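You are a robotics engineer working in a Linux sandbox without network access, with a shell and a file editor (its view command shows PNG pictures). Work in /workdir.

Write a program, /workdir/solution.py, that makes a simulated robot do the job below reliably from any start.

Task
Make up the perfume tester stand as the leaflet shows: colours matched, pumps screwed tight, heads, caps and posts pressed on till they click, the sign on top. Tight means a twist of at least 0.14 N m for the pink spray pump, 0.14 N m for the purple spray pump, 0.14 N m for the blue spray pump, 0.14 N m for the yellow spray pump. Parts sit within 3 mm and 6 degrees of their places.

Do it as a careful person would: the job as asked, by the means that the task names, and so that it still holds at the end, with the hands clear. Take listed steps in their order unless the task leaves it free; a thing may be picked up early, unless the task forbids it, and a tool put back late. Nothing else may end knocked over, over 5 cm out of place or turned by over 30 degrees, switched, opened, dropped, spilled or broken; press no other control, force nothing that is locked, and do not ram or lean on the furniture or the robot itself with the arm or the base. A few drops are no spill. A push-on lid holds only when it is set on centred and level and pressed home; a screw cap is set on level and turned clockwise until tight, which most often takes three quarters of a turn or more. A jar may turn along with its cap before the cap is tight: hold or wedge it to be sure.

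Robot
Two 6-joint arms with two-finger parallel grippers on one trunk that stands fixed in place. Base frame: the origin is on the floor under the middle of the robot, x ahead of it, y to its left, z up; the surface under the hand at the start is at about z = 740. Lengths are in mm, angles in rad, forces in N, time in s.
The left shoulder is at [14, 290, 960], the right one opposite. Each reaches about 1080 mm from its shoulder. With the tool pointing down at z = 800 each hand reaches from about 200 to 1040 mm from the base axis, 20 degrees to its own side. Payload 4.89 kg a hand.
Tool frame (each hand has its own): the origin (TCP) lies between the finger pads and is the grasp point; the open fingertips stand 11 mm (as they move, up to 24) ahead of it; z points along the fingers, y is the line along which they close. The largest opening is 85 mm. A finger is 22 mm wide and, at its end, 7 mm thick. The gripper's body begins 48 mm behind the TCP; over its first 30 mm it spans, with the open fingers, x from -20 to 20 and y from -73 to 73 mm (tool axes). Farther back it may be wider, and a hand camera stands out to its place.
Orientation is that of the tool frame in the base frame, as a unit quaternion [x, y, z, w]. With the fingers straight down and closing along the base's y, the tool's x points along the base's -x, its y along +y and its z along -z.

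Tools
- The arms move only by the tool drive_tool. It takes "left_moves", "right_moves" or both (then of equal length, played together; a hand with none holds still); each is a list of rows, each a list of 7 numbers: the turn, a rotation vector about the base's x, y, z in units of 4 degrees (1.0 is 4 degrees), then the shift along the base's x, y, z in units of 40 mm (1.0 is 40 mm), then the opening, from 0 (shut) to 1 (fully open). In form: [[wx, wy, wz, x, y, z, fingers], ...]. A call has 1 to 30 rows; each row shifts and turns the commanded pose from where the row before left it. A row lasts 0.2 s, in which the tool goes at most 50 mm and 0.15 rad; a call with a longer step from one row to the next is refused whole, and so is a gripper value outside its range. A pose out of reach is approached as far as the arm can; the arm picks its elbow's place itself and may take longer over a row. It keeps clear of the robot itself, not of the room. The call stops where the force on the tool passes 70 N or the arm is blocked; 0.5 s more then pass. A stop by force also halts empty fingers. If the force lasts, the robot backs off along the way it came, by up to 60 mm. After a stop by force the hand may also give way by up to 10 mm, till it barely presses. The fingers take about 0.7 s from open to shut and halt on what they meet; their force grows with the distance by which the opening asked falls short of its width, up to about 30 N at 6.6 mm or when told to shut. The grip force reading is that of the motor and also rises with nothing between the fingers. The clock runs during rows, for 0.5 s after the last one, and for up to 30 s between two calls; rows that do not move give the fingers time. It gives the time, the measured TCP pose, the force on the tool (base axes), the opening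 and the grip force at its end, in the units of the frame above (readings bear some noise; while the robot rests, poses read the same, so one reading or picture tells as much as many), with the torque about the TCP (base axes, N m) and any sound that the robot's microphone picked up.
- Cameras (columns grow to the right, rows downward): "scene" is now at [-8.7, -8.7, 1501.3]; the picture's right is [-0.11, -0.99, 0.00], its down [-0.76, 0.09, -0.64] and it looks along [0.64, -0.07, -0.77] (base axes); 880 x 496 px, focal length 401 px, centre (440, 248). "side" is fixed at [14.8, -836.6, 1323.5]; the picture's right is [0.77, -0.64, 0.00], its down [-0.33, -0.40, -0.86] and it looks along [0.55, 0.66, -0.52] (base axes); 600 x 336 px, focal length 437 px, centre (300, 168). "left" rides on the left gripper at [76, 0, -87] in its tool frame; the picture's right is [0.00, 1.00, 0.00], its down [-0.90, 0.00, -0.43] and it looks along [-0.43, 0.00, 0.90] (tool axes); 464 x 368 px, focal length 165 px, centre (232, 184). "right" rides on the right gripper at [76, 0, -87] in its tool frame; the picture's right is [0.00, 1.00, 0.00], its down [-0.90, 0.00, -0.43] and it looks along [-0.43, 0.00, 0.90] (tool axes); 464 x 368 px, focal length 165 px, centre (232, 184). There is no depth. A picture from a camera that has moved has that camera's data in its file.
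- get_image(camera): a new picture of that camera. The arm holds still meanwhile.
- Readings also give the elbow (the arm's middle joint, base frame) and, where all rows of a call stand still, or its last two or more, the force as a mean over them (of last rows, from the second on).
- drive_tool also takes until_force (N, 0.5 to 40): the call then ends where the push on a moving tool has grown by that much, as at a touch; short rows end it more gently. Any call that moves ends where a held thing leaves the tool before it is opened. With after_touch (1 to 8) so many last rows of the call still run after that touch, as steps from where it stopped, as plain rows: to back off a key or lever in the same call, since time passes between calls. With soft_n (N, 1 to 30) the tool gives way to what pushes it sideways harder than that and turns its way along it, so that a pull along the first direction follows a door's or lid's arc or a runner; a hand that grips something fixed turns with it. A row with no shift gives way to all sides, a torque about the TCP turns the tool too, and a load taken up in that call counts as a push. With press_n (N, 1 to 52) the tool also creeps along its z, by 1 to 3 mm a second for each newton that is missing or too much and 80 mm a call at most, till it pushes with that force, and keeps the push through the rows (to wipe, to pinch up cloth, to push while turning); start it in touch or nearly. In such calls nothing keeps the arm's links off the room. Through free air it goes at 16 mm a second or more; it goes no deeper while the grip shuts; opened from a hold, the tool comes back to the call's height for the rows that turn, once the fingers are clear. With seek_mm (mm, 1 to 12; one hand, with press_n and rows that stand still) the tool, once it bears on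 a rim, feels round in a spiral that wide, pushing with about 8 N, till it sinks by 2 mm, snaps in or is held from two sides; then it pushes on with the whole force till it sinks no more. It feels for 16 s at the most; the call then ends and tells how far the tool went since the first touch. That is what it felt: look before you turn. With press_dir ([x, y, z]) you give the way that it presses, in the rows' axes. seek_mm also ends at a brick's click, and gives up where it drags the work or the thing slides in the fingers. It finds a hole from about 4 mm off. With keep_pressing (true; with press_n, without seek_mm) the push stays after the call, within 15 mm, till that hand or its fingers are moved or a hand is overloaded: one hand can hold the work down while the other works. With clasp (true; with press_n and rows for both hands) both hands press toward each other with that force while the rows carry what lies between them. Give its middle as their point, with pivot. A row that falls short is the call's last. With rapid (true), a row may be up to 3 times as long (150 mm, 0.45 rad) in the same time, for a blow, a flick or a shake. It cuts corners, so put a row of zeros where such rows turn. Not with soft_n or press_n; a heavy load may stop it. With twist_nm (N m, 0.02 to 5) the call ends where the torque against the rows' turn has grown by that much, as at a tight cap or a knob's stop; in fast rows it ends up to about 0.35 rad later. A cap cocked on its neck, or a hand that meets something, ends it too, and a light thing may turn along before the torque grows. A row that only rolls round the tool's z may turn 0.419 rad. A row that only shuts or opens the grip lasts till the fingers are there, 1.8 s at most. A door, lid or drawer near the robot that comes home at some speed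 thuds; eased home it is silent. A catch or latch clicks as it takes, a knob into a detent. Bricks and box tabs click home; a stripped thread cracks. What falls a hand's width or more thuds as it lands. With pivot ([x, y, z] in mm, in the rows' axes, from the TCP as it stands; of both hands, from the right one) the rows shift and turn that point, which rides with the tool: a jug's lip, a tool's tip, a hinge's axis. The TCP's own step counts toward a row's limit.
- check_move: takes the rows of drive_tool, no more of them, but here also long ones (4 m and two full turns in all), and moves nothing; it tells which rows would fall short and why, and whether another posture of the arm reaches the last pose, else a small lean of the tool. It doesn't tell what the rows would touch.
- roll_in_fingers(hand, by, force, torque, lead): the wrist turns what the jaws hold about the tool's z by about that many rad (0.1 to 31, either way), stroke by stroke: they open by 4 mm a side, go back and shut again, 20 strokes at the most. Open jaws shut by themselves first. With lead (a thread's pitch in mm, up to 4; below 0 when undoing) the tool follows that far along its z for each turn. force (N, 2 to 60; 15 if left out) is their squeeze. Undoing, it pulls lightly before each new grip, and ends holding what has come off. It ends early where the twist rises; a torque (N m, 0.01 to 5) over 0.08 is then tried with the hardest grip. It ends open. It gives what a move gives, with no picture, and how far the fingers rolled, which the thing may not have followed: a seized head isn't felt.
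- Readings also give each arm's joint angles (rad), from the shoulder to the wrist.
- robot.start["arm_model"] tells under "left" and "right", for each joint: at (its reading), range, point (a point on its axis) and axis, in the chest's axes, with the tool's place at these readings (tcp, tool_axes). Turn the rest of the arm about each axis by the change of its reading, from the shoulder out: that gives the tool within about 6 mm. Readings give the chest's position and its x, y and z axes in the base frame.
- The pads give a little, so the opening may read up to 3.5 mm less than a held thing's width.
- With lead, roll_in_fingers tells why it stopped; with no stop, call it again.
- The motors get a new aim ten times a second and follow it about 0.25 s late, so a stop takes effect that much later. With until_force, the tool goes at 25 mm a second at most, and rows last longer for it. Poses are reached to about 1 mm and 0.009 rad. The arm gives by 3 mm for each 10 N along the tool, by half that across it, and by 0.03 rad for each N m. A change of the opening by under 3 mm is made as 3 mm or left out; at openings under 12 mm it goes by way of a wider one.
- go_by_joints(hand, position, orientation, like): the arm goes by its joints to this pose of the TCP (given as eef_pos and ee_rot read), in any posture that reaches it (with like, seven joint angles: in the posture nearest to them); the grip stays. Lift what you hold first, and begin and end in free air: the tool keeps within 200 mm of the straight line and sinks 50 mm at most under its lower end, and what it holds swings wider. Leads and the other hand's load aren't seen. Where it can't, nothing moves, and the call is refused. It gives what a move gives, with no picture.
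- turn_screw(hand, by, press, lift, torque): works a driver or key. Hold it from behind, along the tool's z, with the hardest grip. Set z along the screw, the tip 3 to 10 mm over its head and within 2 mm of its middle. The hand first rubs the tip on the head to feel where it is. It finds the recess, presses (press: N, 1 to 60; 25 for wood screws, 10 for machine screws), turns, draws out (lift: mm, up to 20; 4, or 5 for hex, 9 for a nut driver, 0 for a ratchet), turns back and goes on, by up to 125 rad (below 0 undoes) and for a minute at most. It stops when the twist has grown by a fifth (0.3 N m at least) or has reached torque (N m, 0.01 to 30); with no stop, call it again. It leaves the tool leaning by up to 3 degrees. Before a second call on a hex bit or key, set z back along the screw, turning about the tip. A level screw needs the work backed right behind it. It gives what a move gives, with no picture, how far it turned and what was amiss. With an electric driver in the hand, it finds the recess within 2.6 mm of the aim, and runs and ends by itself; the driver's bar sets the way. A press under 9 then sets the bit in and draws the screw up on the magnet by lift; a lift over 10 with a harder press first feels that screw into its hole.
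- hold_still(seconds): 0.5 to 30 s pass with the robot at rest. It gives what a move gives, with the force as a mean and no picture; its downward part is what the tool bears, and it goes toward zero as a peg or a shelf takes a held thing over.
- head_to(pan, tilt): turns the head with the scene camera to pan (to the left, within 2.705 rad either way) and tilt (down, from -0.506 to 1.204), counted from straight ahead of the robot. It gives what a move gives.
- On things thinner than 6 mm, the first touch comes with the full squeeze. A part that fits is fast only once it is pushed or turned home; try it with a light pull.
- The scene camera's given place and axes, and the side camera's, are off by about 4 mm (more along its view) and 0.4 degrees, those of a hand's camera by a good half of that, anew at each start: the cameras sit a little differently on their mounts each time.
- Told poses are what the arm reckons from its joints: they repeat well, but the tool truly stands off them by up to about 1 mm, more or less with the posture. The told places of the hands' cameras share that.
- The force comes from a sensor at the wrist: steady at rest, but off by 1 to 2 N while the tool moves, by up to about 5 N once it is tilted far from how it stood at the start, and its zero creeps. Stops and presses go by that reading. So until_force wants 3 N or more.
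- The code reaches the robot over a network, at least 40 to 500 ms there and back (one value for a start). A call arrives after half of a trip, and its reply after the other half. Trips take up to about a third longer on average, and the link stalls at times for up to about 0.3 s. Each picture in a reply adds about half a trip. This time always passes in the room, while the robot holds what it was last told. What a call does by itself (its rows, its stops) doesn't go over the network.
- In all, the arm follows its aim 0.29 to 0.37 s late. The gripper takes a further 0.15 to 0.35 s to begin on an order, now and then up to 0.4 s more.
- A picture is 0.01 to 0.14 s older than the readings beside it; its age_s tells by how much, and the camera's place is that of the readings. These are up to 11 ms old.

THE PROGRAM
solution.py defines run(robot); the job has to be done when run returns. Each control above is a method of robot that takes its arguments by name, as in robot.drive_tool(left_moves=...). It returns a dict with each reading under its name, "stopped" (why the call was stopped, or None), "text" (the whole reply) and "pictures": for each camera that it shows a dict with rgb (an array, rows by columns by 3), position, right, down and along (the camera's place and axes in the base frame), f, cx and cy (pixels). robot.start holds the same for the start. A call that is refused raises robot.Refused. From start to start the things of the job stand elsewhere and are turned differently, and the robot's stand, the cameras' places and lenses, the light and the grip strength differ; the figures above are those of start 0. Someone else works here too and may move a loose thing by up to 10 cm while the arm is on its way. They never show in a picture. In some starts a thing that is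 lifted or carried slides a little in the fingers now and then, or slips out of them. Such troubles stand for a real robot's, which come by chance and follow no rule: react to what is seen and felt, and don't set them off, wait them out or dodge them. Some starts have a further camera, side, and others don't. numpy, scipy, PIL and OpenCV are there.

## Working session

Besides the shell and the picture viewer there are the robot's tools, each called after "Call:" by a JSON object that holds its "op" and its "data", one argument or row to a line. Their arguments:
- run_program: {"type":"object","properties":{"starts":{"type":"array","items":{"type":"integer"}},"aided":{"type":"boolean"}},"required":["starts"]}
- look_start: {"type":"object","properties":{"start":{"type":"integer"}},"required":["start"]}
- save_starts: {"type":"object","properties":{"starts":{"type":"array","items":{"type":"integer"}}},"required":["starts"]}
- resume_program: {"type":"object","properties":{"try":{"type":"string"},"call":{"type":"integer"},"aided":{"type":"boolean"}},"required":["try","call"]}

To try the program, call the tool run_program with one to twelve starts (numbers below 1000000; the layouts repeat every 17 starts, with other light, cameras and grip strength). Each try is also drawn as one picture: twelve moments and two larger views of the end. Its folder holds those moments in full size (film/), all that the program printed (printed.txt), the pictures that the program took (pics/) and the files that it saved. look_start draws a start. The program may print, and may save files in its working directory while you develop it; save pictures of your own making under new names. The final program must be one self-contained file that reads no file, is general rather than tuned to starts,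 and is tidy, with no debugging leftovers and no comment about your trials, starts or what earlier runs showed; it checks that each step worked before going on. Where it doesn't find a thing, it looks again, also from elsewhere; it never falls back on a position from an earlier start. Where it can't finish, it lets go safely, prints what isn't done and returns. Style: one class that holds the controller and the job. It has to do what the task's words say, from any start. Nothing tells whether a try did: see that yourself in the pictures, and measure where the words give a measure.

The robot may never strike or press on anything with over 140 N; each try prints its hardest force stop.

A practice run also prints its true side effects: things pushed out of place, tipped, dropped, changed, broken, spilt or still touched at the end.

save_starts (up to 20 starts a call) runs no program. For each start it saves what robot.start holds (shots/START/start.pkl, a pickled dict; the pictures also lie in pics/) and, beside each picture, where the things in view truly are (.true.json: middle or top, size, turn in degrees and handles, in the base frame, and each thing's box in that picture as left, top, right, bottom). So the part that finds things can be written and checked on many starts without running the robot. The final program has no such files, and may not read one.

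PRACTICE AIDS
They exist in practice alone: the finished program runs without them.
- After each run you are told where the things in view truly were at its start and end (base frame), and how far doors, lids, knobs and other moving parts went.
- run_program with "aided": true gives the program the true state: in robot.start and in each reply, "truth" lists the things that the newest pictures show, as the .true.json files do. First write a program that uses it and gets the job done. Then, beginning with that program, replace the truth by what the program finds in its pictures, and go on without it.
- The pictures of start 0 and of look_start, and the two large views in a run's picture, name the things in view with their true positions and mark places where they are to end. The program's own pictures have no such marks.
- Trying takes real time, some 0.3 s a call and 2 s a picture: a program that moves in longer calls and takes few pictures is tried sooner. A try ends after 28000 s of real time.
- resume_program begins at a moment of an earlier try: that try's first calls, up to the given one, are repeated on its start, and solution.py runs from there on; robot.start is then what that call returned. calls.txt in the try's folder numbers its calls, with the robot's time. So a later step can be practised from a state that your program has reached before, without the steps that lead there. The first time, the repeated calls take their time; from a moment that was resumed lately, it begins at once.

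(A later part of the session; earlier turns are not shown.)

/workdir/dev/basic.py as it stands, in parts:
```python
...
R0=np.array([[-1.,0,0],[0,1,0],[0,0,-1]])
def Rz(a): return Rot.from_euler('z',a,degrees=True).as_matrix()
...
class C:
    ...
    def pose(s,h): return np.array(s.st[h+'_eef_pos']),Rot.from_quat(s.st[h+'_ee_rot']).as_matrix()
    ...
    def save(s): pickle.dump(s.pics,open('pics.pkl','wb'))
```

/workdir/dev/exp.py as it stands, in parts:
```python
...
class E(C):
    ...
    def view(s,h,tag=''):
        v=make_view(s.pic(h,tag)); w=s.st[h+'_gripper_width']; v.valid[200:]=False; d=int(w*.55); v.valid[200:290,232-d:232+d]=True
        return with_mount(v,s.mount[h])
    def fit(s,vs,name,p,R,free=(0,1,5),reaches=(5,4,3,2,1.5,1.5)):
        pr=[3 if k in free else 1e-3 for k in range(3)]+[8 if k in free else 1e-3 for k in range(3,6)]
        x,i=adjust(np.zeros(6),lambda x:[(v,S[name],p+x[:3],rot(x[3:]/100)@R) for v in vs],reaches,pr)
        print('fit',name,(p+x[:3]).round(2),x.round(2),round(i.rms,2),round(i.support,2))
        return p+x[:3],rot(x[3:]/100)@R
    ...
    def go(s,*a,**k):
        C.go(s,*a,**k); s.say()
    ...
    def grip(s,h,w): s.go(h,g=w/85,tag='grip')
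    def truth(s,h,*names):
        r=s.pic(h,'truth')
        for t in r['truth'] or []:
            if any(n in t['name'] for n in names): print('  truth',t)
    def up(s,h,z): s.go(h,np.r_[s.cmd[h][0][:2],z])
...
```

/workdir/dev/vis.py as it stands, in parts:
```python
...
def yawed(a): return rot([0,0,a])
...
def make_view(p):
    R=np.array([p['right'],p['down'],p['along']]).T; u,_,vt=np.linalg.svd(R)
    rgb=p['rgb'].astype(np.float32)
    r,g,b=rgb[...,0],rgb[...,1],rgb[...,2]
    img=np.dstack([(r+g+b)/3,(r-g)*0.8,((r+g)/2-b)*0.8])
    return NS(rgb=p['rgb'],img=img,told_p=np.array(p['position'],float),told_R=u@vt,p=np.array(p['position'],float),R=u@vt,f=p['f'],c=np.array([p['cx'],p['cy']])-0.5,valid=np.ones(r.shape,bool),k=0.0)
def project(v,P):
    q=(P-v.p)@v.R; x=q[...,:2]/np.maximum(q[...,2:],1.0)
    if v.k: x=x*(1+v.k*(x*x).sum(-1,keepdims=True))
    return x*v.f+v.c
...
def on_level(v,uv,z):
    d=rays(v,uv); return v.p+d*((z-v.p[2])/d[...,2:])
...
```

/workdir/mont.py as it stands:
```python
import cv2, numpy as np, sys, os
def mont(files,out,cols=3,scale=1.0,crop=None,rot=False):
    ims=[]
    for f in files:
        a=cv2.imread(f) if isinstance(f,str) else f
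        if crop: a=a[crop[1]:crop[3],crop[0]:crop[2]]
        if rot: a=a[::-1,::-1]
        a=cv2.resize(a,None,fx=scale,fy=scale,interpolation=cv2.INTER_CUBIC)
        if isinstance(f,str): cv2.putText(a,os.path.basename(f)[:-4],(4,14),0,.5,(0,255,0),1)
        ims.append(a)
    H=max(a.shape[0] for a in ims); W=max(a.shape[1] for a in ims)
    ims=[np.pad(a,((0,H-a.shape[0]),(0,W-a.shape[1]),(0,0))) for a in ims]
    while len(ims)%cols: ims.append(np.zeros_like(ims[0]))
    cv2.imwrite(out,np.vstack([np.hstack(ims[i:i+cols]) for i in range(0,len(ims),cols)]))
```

View /workdir/view/a.png

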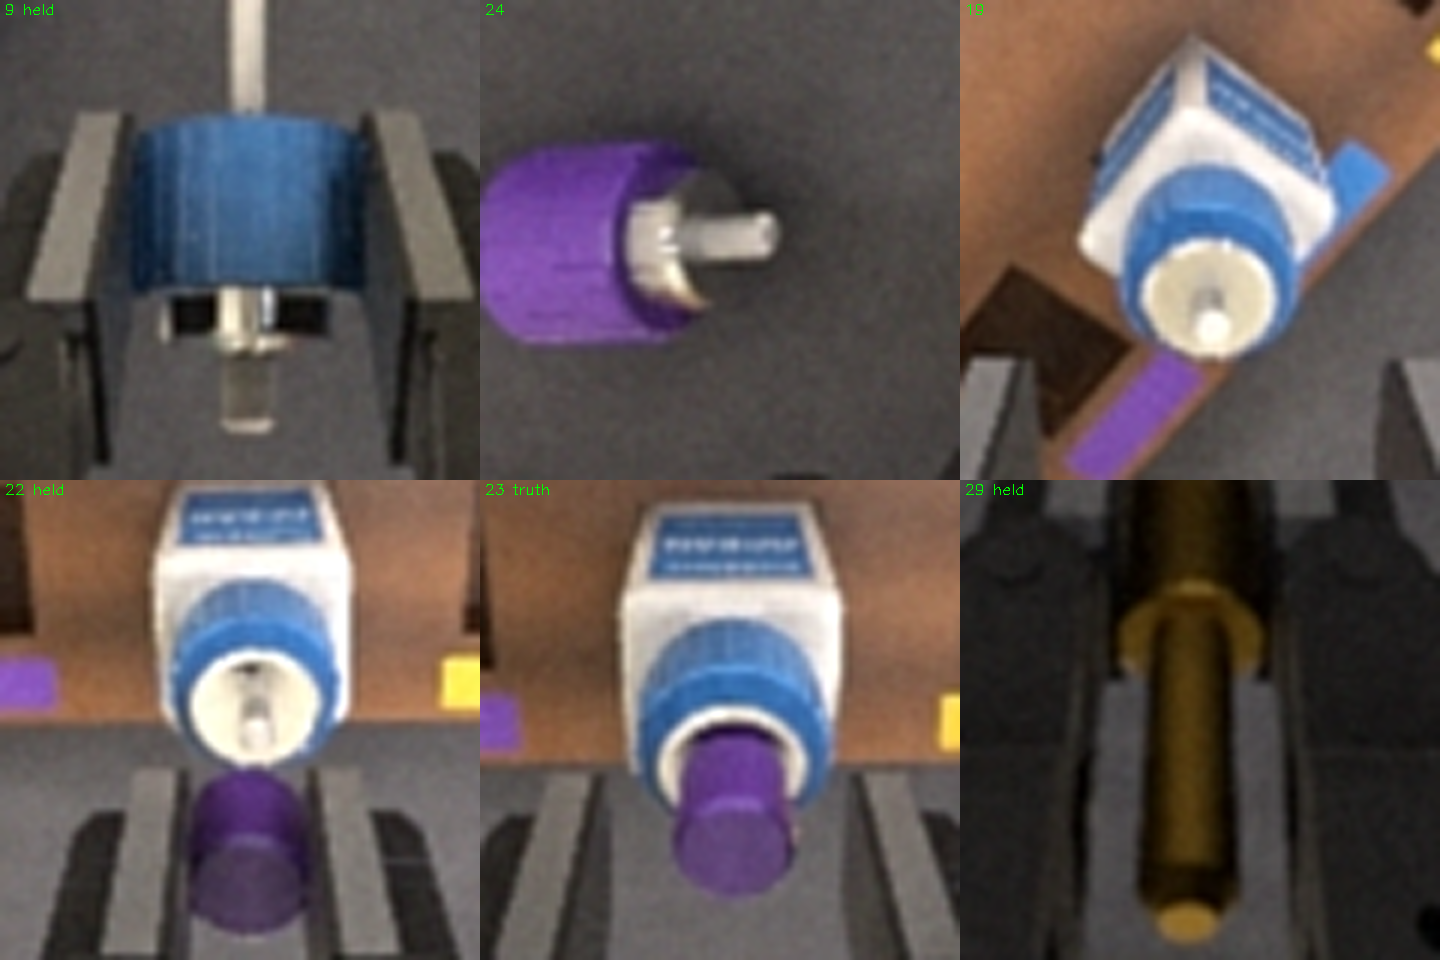

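```bash
cd /workdir; python - <<'E'
import pickle
T={}
for r in ('003_start0','005_start0','004_start0'):
    try: P=pickle.load(open(f'runs/{r}/pics.pkl','rb'))
    except Exception as e: print(e); continue
    for p in P:
        for t in p['truth'] or []: T.setdefault(t['name'],t['centre'])
for k,v in T.items(): print(k,v)
P=pickle.load(open(f'runs/005_start0/pics.pkl','rb'))
import sys; sys.path.insert(0,'/workdir/dev')
from vis import *
v=make_view(P[38]); print(on_level(v,[112+(982-384)/1.6-240,80+(1113-768)/1.6],750))
v=make_view(P[39]); print(on_level(v,[112+(982-768)/1.6,80+(1113-768)/1.6],750),on_level(v,[112+(924-768)/1.6,80+(1094-768)/1.6],750))
v=make_view(P[40]); import cv2; cv2.imwrite('view/a.png',cv2.resize(v.rgb[130:330,330:730,::-1],None,fx=3,fy=3,interpolation=cv2.INTER_CUBIC))
E
```

```text
[Errno 2] No such file or directory: 'runs/004_start0/pics.pkl'
tester stand [540.0, -130.0, 755.0]
pink perfume bottle [534.0, 92.0, 782.0]
purple perfume bottle [797.0, 362.0, 782.0]
blue perfume bottle [543.0, 329.0, 782.0]
yellow perfume bottle [508.0, 169.0, 782.0]
scent sign [688.0, 145.0, 765.0]
pink spray pump [477.0, -445.0, 755.0]
pink spray head [463.0, -344.0, 748.0]
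pink dust cap [786.0, -382.0, 756.0]
purple spray pump [616.0, -464.0, 755.0]
purple spray head [539.0, -323.0, 748.0]
purple dust cap [611.0, -341.0, 756.0]
blue spray pump [833.0, -88.0, 755.0]
blue dust cap [659.0, -605.0, 756.0]
yellow spray pump [726.0, -185.0, 755.0]
yellow spray head [530.0, -578.0, 748.0]
blue spray head [768.0, -435.0, 748.0]
yellow dust cap [807.0, -192.0, 756.0]
[ 639.22531226 -539.81690167  750.        ]
[ 665.65897502 -619.63385363  750.        ] [ 529.44227945 -588.17284267  750.        ]
```

View /workdir/view/a.png

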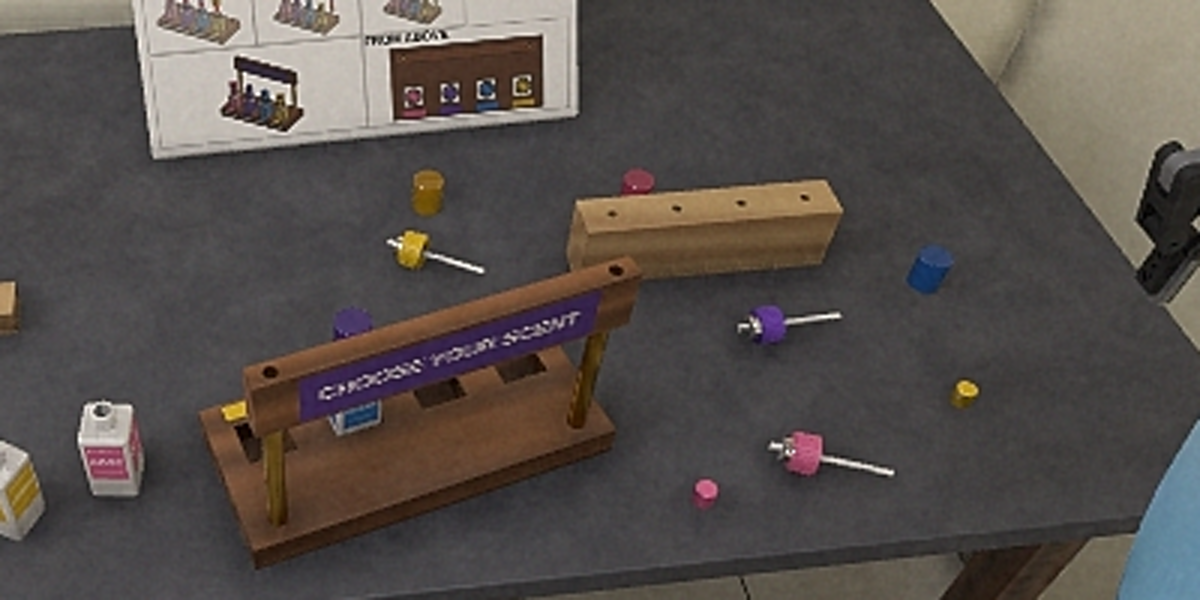

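```bash
cd /workdir; cat > solution.py <<'E'
import sys; sys.path.insert(0,'/workdir/dev')
from exp import *
def run(robot):
    c=E(robot)
    try: job(c)
    finally: c.save(); print('\n'*3000)
def job(c):
    A=np.array; I=np.eye(3); Z=A([0,0,1.]); h='right'
    Y=Rz(14.3)@R0; pump=A([554.5,-89.6,820])
    c.go(h,pump+Z*90,Y,g=0,still=4)
    for off,z in ((0,35),(12,25),(19.5,18.5)):
        q=pump+Y[:,1]*off
        c.go(h,q+Z*(35+24+6)); c.go(h,q+Z*(z+24+4)); c.go(h,q+Z*(z+24-4),n=16,until_force=3); print('TOUCH',off,c.pose(h)[0][2]-24,c.st[h+'_ft_force']); c.go(h,q+Z*(35+24+6))
    c.up(h,930); c.go(h,[768,-435,900],R0,g=30/85); c.go(h,[768,-435,830],still=1); p,R=c.fit([c.view(h)],'head',A([768,-435,740.]),I,(0,1))
    c.go(h,p+Z*30); c.grip(h,0); c.up(h,930); c.view(h,'held')
    c.go(h,pump+Z*(35+30+25),Y,still=1); c.view(h,'held')
    c.go(h,pump+Z*(35+30+4)); c.go(h,pump+Z*(20+30),n=19,until_force=4); print('TOUCH head bottom over collar bottom',c.pose(h)[0]-pump-Z*30)
    c.grip(h,30); c.up(h,900); c.truth(h,'blue spray h','blue spray p'); c.grip(h,0)
    c.go(h,pump+Z*(50+24+2)); c.go(h,pump+Z*(38+24),n=24,until_force=3); print('TOUCH head top',c.pose(h)[0][2]-24)
    q=c.cmd[h][0].copy()
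    for k in range(1,10): c.go(h,q-Z*k*1.8,n=2,still=1); print('TOUCH head top',c.pose(h)[0][2]-24,c.st[h+'_ft_force'])
    c.go(h,q+Z*40,g=0); c.grip(h,42); c.truth(h,'blue spray h','blue spray p')
    c.up(h,950); c.go(h,[659,-605,900],R0); c.go(h,[659,-605,815],still=1); p,R=c.fit([c.view(h)],'cap',A([659,-605,740.]),I,(0,1))
    c.go(h,p+Z*38,g=42/85); c.grip(h,0); c.up(h,950); c.view(h,'held')
    c.go(h,pump+Z*(45+38+25),Y,still=1); c.view(h,'held')
    c.go(h,pump+Z*(45+38+4)); c.go(h,pump+Z*(28+38),n=5,until_force=4);c.go(h,pump+Z*(12+38),n=16,until_force=4); print('TOUCH cap bottom over collar bottom',c.pose(h)[0]-pump-Z*38)
    c.grip(h,42); c.up(h,920); c.truth(h,'blue dust','blue spray p'); c.grip(h,0)
    c.go(h,pump+Z*(58+24+2)); c.go(h,pump+Z*(46+24),n=24,until_force=3); print('TOUCH cap top',c.pose(h)[0][2]-24)
    q=c.cmd[h][0].copy()
    for k in range(1,10): c.go(h,q-Z*k*1.8,n=2,still=1); print('TOUCH cap top',c.pose(h)[0][2]-24,c.st[h+'_ft_force'])
    c.go(h,q+Z*40,g=0); c.grip(h,42); c.truth(h,'blue dust','blue spray p')
E
```

```text
(no output)
```

Call:
{"op": "resume_program", "data": {
  "try": "005_start0",
  "call": 54,
  "aided": true
}}

```text
start 0: the program ran to its end; ended at 294 s after 74 calls; force stops 0; side effects: none; picture: runs/006_start0/film.png
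truly, at the start (base frame, mm): tester stand middle [540.0, -130.0, 755.0], turned 104.0 degrees; pink perfume bottle middle [534.0, 92.0, 782.0], turned -8.0 degrees; purple perfume bottle middle [797.0, 362.0, 782.0], turned -41.0 degrees; blue perfume bottle middle [543.0, 329.0, 782.0], turned -146.0 degrees; yellow perfume bottle middle [508.0, 169.0, 782.0], turned 57.0 degrees; scent sign middle [688.0, 145.0, 765.0], turned -179.0 degrees; pink spray pump middle [477.0, -445.0, 755.0], turned 67.0 degrees; pink spray head middle [463.0, -344.0, 748.0], turned 118.0 degrees; pink dust cap middle [786.0, -382.0, 756.0], turned -77.0 degrees; purple spray pump middle [616.0, -464.0, 755.0], turned 93.0 degrees; purple spray head middle [539.0, -323.0, 748.0], turned 175.0 degrees; purple dust cap middle [611.0, -341.0, 756.0], turned 123.0 degrees; blue spray pump middle [833.0, -88.0, 755.0], turned 109.0 degrees; blue dust cap middle [659.0, -605.0, 756.0], turned 32.0 degrees; yellow spray pump middle [726.0, -185.0, 755.0], turned 59.0 degrees; yellow spray head middle [530.0, -578.0, 748.0], turned -155.0 degrees
truly, at the end (base frame, mm): tester stand middle [540.0, -129.0, 755.0], turned 104.0 degrees; pink perfume bottle middle [534.0, 92.0, 782.0], turned -8.0 degrees; purple perfume bottle middle [797.0, 362.0, 782.0], turned -41.0 degrees; blue perfume bottle middle [555.0, -89.0, 790.0], turned -166.0 degrees; yellow perfume bottle middle [508.0, 169.0, 782.0], turned 57.0 degrees; scent sign middle [688.0, 145.0, 765.0], turned -179.0 degrees; pink spray pump middle [477.0, -445.0, 755.0], turned 67.0 degrees; pink spray head middle [463.0, -344.0, 748.0], turned 118.0 degrees; pink dust cap middle [786.0, -382.0, 756.0], turned -77.0 degrees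; purple spray pump middle [616.0, -464.0, 755.0], turned 93.0 degrees; purple spray head middle [539.0, -323.0, 748.0], turned 175.0 degrees; purple dust cap middle [611.0, -341.0, 756.0], turned 123.0 degrees; blue spray pump middle [555.0, -89.0, 810.0], turned -40.0 degrees; blue dust cap middle [555.0, -89.0, 856.0], turned 46.0 degrees; yellow spray pump middle [726.0, -185.0, 755.0], turned 59.0 degrees; yellow spray head middle [530.0, -578.0, 748.0], turned -155.0 degrees
```

```bash
cd /workdir; grep -E 'TOUCH|truth|TEXT|fit' runs/006_start0/printed.txt | cut -c1-200
```

```text
   TEXT ["stopped in row 10 (right hand): the force on the tool changed by as much as was asked; the commanded pose now lies on the row's line, as far along as the tool got"]
TOUCH 0 855.0 [0.1, 0.0, 1.0]
   TEXT ["stopped in row 3 (right hand): the force on the tool changed by as much as was asked; the commanded pose now lies on the row's line, as far along as the tool got"]
TOUCH 12 849.1 [0.0, 0.1, 0.9]
   TEXT ["stopped in row 10 (right hand): the force on the tool changed by as much as was asked; the commanded pose now lies on the row's line, as far along as the tool got"]
TOUCH 19.5 840.4 [0.1, 0.1, 1.2]
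fit head [ 767.73 -435.16  740.  ] [-0.27 -0.16 -0.   -0.   -0.   -0.  ] 0.17 0.3
   TEXT ["stopped in row 8 (right hand): the force on the tool changed by as much as was asked; the commanded pose now lies on the row's line, as far along as the tool got"]
TOUCH head bottom over collar bottom [-0.5 -0.2 34.7]
  truth {'name': 'blue spray pump', 'centre': [555.0, -89.0, 810.0], 'size': [29.0, 29.0, 90.0], 'yaw': -38.0, 'tilt': 0, 'foot_top_z': [765.0, 855.0]}
  truth {'name': 'blue spray head', 'centre': [555.0, -90.0, 863.0], 'size': [16.0, 16.0, 16.0], 'yaw': 129.0, 'tilt': 0, 'foot_top_z': [854.0, 871.0]}
   TEXT ["stopped in row 8 (right hand): the force on the tool changed by as much as was asked; the commanded pose now lies on the row's line, as far along as the tool got"]
TOUCH head top 870.3
TOUCH head top 870.2 [-0.5, -0.2, 5.4]
TOUCH head top 869.8 [-0.8, -0.6, 7.8]
TOUCH head top 868.8 [-2.0, -0.4, 10.5]
TOUCH head top 868.4 [-2.2, -0.5, 13.3]
TOUCH head top 867.9 [-2.5, -0.2, 15.4]
   TEXT ['heard: snap']
TOUCH head top 865.0 [-2.5, -0.5, 12.2]
TOUCH head top 864.9 [-3.1, 0.3, 16.2]
TOUCH head top 864.7 [-3.0, -0.4, 20.6]
TOUCH head top 864.8 [-4.1, -0.2, 22.8]
  truth {'name': 'blue spray pump', 'centre': [555.0, -89.0, 810.0], 'size': [29.0, 29.0, 90.0], 'yaw': -39.0, 'tilt': 0, 'foot_top_z': [765.0, 855.0]}
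  truth {'name': 'blue spray head', 'centre': [555.0, -89.0, 857.0], 'size': [16.0, 16.0, 16.0], 'yaw': 129.0, 'tilt': 0, 'foot_top_z': [849.0, 865.0]}
fit cap [ 658.23 -605.96  740.  ] [-0.77 -0.96 -0.   -0.   -0.   -0.  ] 0.23 0.28
   TEXT ["stopped in row 10 (right hand): the force on the tool changed by as much as was asked; the commanded pose now lies on the row's line, as far along as the tool got"]
TOUCH cap bottom over collar bottom [ 0.2  0.9 21.1]
  truth {'name': 'blue spray pump', 'centre': [555.0, -89.0, 810.0], 'size': [29.0, 29.0, 90.0], 'yaw': -39.0, 'tilt': 0, 'foot_top_z': [765.0, 855.0]}
  truth {'name': 'blue dust cap', 'centre': [555.0, -89.0, 858.0], 'size': [28.0, 28.0, 32.0], 'yaw': 46.0, 'tilt': 0, 'foot_top_z': [842.0, 874.0]}
   TEXT ["stopped in row 15 (right hand): the force on the tool changed by as much as was asked; the commanded pose now lies on the row's line, as far along as the tool got"]
TOUCH cap top 873.3
TOUCH cap top 873.1 [-0.3, -0.5, 4.9]
TOUCH cap top 873.0 [-0.6, -0.6, 7.7]
TOUCH cap top 872.9 [-1.3, -1.1, 11.8]
TOUCH cap top 872.7 [-0.8, -0.7, 16.2]
   TEXT ['heard: snap']
TOUCH cap top 871.9 [-2.8, -1.1, 19.1]
TOUCH cap top 871.8 [-3.3, -1.6, 21.7]
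TOUCH cap top 871.8 [-4.3, 0.0, 26.0]
TOUCH cap top 871.7 [-5.2, -2.7, 30.7]
TOUCH cap top 871.7 [-5.5, -0.9, 32.8]
  truth {'name': 'blue spray pump', 'centre': [555.0, -89.0, 810.0], 'size': [29.0, 29.0, 90.0], 'yaw': -40.0, 'tilt': 0, 'foot_top_z': [765.0, 855.0]}
  truth {'name': 'blue dust cap', 'centre': [555.0, -89.0, 856.0], 'size': [28.0, 28.0, 32.0], 'yaw': 46.0, 'tilt': 0, 'foot_top_z': [840.0, 872.0]}
```

```bash
cd /workdir; python - <<'E'
import pickle,numpy as np
np.set_printoptions(precision=3,suppress=True,linewidth=200)
s=pickle.load(open('shots/0/start.pkl','rb'))
print([k for k in s])
for h in ('left','right'):
    m=s['arm_model'][h]; print(h,[k for k in m])
    for k,v in m.items():
        if k=='joints':
            for j in v: print('  ',j)
        else: print(' ',k,v)
for i in range(17):
    s=pickle.load(open(f'shots/{i}/start.pkl','rb')); print(i,s['left_eef_pos'],s['right_eef_pos'],s.get('chest position',s.get('chest_position')),[v for k,v in s.items() if 'head' in k],list(s['pictures']))
E
grep -E '^go' runs/006_start0/printed.txt | cut -c1-130 | sed -n '1,3p;12,24p'
```

```text
['stopped', 'text', 'time_s', 'left_eef_pos', 'left_ee_rot', 'left_ft_force', 'left_wrist_torque', 'left_gripper_width', 'left_finger_force', 'left_joint angles', 'left_elbow', 'right_eef_pos', 'right_ee_rot', 'right_ft_force', 'right_wrist_torque', 'right_gripper_width', 'right_finger_force', 'right_joint angles', 'right_elbow', 'chest position', 'chest axes', 'head pan, tilt', 'pictures', 'arm_model']
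left ['at', 'range', 'point', 'axis', 'slides', 'tcp', 'tool_axes']
  at [0.34418, 0.24417, 0.0, 1.68861, 1.93278, 1.57184, 0.34191]
  range [[-2.96706, 2.96706], [-1.65806, 1.95477], [0.0, 0.0], [0.03491, 2.86234], [-1.15192, 4.76475], [-2.96706, 2.96706], [-3.05433, 3.05433]]
  point [[60.0, 420.0, 0.0], [13.4, 290.1, 0.0], [13.4, 290.1, 0.0], [154.4, 378.7, 412.4], [499.5, 255.0, 273.6], [456.6, 135.5, 273.6], [550.8, 101.8, 173.5]]
  axis [[0.0, 0.0, -1.0], [0.3375, 0.9413, 0.0], [0.0, 0.0, 0.0], [0.3375, 0.9413, 0.0], [-0.3375, -0.9413, 0.0], [0.9413, -0.3375, -0.0001], [-0.0003, -0.001, 1.0]]
  slides [False, False, False, False, False, False, False]
  tcp [550.8, 102.0, 31.5]
  tool_axes [[-1.0, 0.0023, -0.0003], [0.0023, 1.0, 0.001], [0.0003, 0.001, -1.0]]
right ['at', 'range', 'point', 'axis', 'slides', 'tcp', 'tool_axes']
  at [-0.34139, -0.11746, 0.0, 1.83591, 1.71828, 1.57062, -0.34226]
  range [[-2.96706, 2.96706], [-1.65806, 1.95477], [0.0, 0.0], [0.03491, 2.86234], [-1.15192, 4.76475], [-2.96706, 2.96706], [-3.05433, 3.05433]]
  point [[60.0, -420.0, 0.0], [106.2, -290.0, 0.0], [106.2, -290.0, 0.0], [15.4, -396.7, 422.1], [380.8, -526.5, 364.4], [423.3, -406.9, 364.4], [517.5, -440.3, 264.4]]
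  axis [[0.0, 0.0, 1.0], [0.3348, 0.9423, 0.0], [0.0, 0.0, 0.0], [0.3348, 0.9423, 0.0], [-0.3348, -0.9423, 0.0], [-0.9423, 0.3348, 0.0002], [-0.0001, 0.0001, -1.0]]
  slides [False, False, False, False, False, False, False]
  tcp [517.5, -440.3, 122.3]
  tool_axes [[-1.0, -0.0009, 0.0001], [-0.0009, 1.0, 0.0001], [-0.0001, 0.0001, -1.0]]
0 [550.8, 102.1, 991.5] [517.6, -440.0, 1082.1] [0.3, -0.1, 959.9] [[-0.112, 0.871]] ['scene', 'right', 'left', 'side']
1 [598.7, 142.8, 1009.7] [648.3, -323.1, 1042.8] [0.1, 0.0, 959.9] [[-0.054, 0.852]] ['scene', 'right', 'left', 'side']
2 [548.2, 113.0, 1057.5] [645.4, -309.1, 991.7] [0.1, -0.1, 960.0] [[-0.08, 0.82]] ['scene', 'right', 'left', 'side']
3 [637.2, 261.4, 1072.2] [621.9, -384.3, 1053.3] [-0.1, 0.1, 960.1] [[-0.195, 0.838]] ['scene', 'right', 'left', 'side']
4 [551.2, 100.4, 1043.3] [639.6, -450.5, 1022.3] [-0.0, -0.0, 959.9] [[-0.023, 0.901]] ['scene', 'right', 'left', 'side']
5 [542.1, 143.6, 1087.9] [658.9, -383.9, 986.3] [-0.1, -0.1, 960.1] [[0.068, 0.864]] ['scene', 'right', 'left', 'side']
6 [643.1, 63.3, 995.5] [621.4, -485.2, 1038.4] [0.1, -0.1, 960.1] [[-0.143, 0.833]] ['scene', 'right', 'left', 'side']
7 [633.4, 27.1, 995.9] [626.9, -468.0, 1076.0] [-0.1, 0.0, 959.8] [[-0.124, 0.901]] ['scene', 'right', 'left', 'side']
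8 [653.6, 182.9, 1042.4] [517.7, -372.7, 1017.8] [-0.1, 0.0, 959.9] [[-0.033, 0.833]] ['scene', 'right', 'left', 'side']
9 [546.3, 124.6, 1092.8] [583.9, -411.7, 1029.1] [-0.2, -0.0, 960.1] [[-0.276, 0.913]] ['scene', 'right', 'left', 'side']
10 [559.2, 37.6, 1061.3] [550.9, -465.2, 1070.9] [0.1, 0.3, 960.1] [[-0.047, 0.918]] ['scene', 'right', 'left', 'side']
11 [622.2, 46.5, 995.8] [452.5, -402.9, 995.8] [-0.0, -0.1, 959.9] [[-0.143, 0.845]] ['scene', 'right', 'left', 'side']
12 [560.9, 3.2, 1036.9] [437.1, -437.6, 1028.5] [-0.1, -0.2, 960.0] [[-0.281, 0.913]] ['scene', 'right', 'left', 'side']
13 [642.0, 77.2, 1017.8] [456.9, -473.1, 989.5] [-0.0, -0.1, 960.0] [[-0.026, 0.911]] ['scene', 'right', 'left', 'side']
14 [641.5, 83.7, 1011.1] [442.3, -450.6, 1029.1] [0.1, -0.1, 960.0] [[-0.134, 0.846]] ['scene', 'right', 'left', 'side']
15 [651.8, 162.7, 1046.4] [572.6, -433.5, 1072.3] [0.0, 0.1, 960.0] [[-0.133, 0.892]] ['scene', 'right', 'left', 'side']
16 [543.7, 136.0, 991.2] [669.6, -447.3, 1093.9] [-0.1, 0.2, 959.7] [[-0.005, 0.813]] ['scene', 'right', 'left', 'side']
go  right [554.5 -89.6 910. ] 7 err [-0.2 -0.2  0.1] [ 0.11  0.01 -0.05] F [0.1, 0.0, -0.1] w 0.0 18.9 None 2.67 179.5
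go  right [554.5 -89.6 885. ] 1 err [-0.3 -0.2 -0.6] [ 0.    0.   -0.05] F [0.0, 0.4, 0.5] w 0.0 18.5 None 0.94 180.7
go  right [554.5 -89.6 883. ] 1 err [-0.2 -0.1 -0.4] [ 0.    0.   -0.05] F [0.0, 0.4, 0.8] w 0.0 18.5 None 0.9 181.8
go  right [549.7 -70.7 858.5] 16 err [0.3 0.1 5.9] [0. 0. 0.] F [0.1, 0.1, 1.2] w 0.0 18.5 stopped in row 10 (right hand): the for
go  right [549.7 -70.7 885. ] 1 err [ 0.1  0.2 -0.5] [0.11 0.01 0.  ] F [0.3, -0.2, 0.2] w 0.0 19.3 None 1.8 196.7
go  right [549.7 -70.7 930. ] 2 err [ 0.1  0.  -0.3] [0.11 0.01 0.  ] F [0.3, -0.1, -0.5] w 0.0 18.7 None 1.18 198.1
go  right [ 768. -435.  900.] 11 err [-0.6  0.3  0. ] [0.34 0.11 0.11] F [0.7, 0.7, 0.1] w 30.1 0.0 None 2.25 201.2
go  right [ 768. -435.  830.] 2 err [-0.8  0.3  0. ] [0.23 0.   0.23] F [0.1, 0.0, 0.3] w 30.1 0.1 None 1.16 202.8
go  right [ 767.7 -435.2  770. ] 2 err [-0.1  0.4  0.2] [0.23 0.   0.23] F [0.5, -0.2, 0.4] w 30.1 0.0 None 1.26 204.6
go grip right [ 767.7 -435.2  770. ] 1 err [-0.2  0.4  0.1] [0.23 0.   0.23] F [0.2, -0.2, 0.9] w 15.7 29.8 None 1.83 206.3
go  right [ 767.7 -435.2  930. ] 5 err [-0.6  0.1 -0.3] [0.23 0.11 0.23] F [0.1, -0.3, -0.3] w 15.7 29.5 None 2.54 208.3
go  right [554.5 -89.6 910. ] 11 err [-0.3 -0.1  0.4] [-0.23 -0.03 -0.05] F [0.2, -0.7, 0.3] w 15.7 30.0 None 3.96 212.1
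go  right [554.5 -89.6 889. ] 1 err [-0.6 -0.1  0.6] [-0.21 -0.14 -0.05] F [0.6, -0.2, 0.7] w 15.7 30.0 None 1.7 213.7
go  right [554.5 -89.6 870. ] 19 err [-0.5 -0.2 14.7] [-0.23 -0.03 -0.05] F [0.5, -0.2, 0.1] w 15.7 30.1 stopped in row 8 (right h
go grip right [554.  -89.8 884.7] 1 err [0.1 0.  0. ] [0. 0. 0.] F [0.5, 0.0, 0.5] w 30.1 0.1 None 2.52 218.1
go  right [554.  -89.8 900. ] 1 err [0.3 0.  0.3] [ 0.01 -0.11  0.  ] F [0.1, 0.0, -0.2] w 30.1 0.0 None 0.96 219.2
```

```bash
cd /workdir; cat > /tmp/a.py <<'E'
import pickle,sys; sys.path.insert(0,'/workdir'); sys.path.insert(0,'/workdir/dev')
from mont import *; from vis import *
ims=[]
for i in range(17):
    s=pickle.load(open(f'shots/{i}/start.pkl','rb')); v=make_view(s['pictures']['scene'])
    X,Y=np.meshgrid(np.arange(1300,250,-5.),np.arange(900,-1100,-5.),indexing='ij')
    uv=project(v,np.dstack([X,Y,0*X+740])).astype(np.float32)
    a=cv2.remap(v.rgb[...,::-1],uv[...,0],uv[...,1],cv2.INTER_LINEAR)
    for x in (400,700,1000): cv2.line(a,(0,(1300-x)//5),(400,(1300-x)//5),(0,255,0),1)
    for y in (-700,0,700): cv2.line(a,((900-y)//5,0),((900-y)//5,210),(0,255,0),1)
    cv2.putText(a,str(i),(4,14),0,.5,(0,0,255),2); ims.append(a)
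mont(ims,'view/a.png',4)
E
python /tmp/a.py
```

```text
(no output)
```

View /workdir/view/a.png

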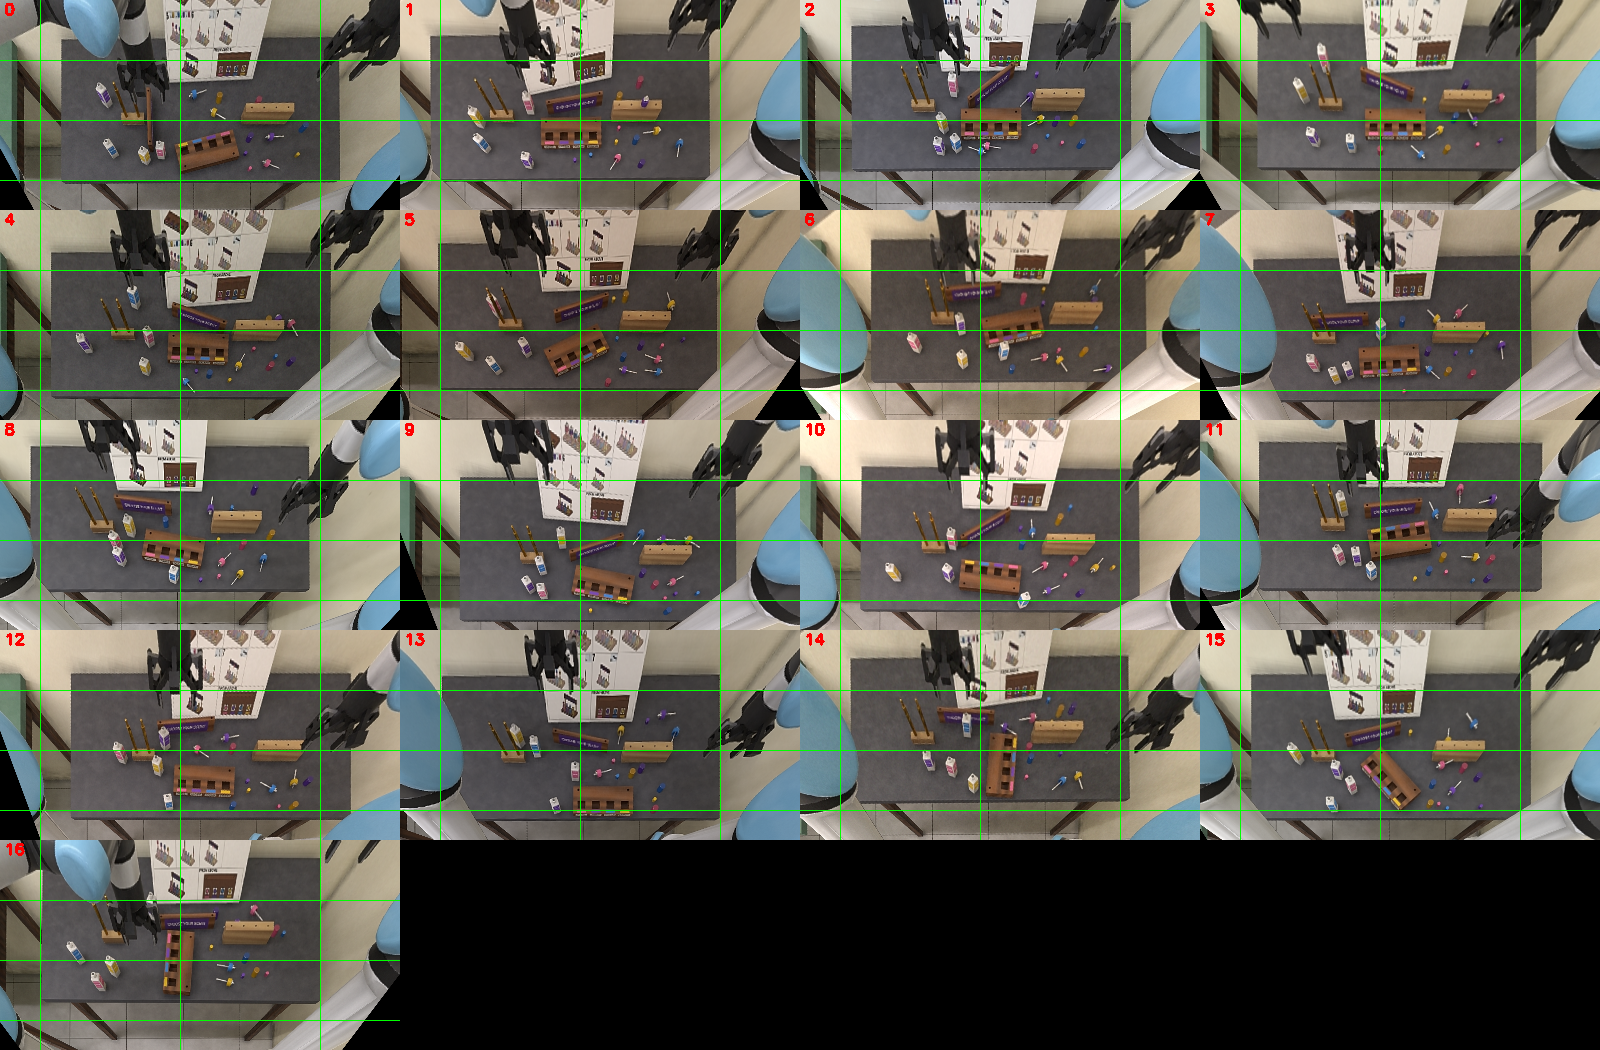

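```bash
cd /workdir; cat > /tmp/a.py <<'E'
import pickle,sys; sys.path.insert(0,'/workdir'); sys.path.insert(0,'/workdir/dev')
from mont import *; from vis import *
P=pickle.load(open('runs/005_start0/pics.pkl','rb'))
vs=[make_view(P[40]),make_view(P[41])]
a=on_level(vs[0],[381,182],740); b=on_level(vs[0],[523,169],740); print(a,b,np.linalg.norm(a-b))
from scipy.optimize import least_squares
def corners(x):
    R=yawed(x[2])@rot([0,x[3],0]); return np.array([[0,x[4],0],[0,-x[4],0],[0,-x[4],x[5]],[0,x[4],x[5]]])@R.T+[x[0],x[1],740]
r=least_squares(lambda x:(project(vs[0],corners(x))-[[381,182],[523,169],[522,57],[366,62]]).ravel(),[900,-150,0,.2,200,300]); print(r.x,r.fun)
ims=[]
for v in vs:
    im=cv2.resize(v.rgb[...,::-1].copy(),None,fx=2,fy=2); cv2.polylines(im,[np.round(project(v,corners(r.x))*2+.5).astype(np.int32)],True,(0,255,0),1); ims.append(im)
mont([ims[0][:600,500:1300],ims[1][:600,200:1200]],'view/a.png',2)
E
python /tmp/a.py
```

```text
[891.13295209  59.12465523 740.        ] [ 902.49660107 -361.44562252  740.        ] 420.72377047395054
[ 8.96649823e+02 -1.49045453e+02  1.03778198e-02  5.81743980e-01
  2.11146698e+02  3.11486298e+02] [-1.054469   -0.68027652 -0.11460844  0.81333479  0.05036374 -2.02483959
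  1.0263302   1.86176547]
```

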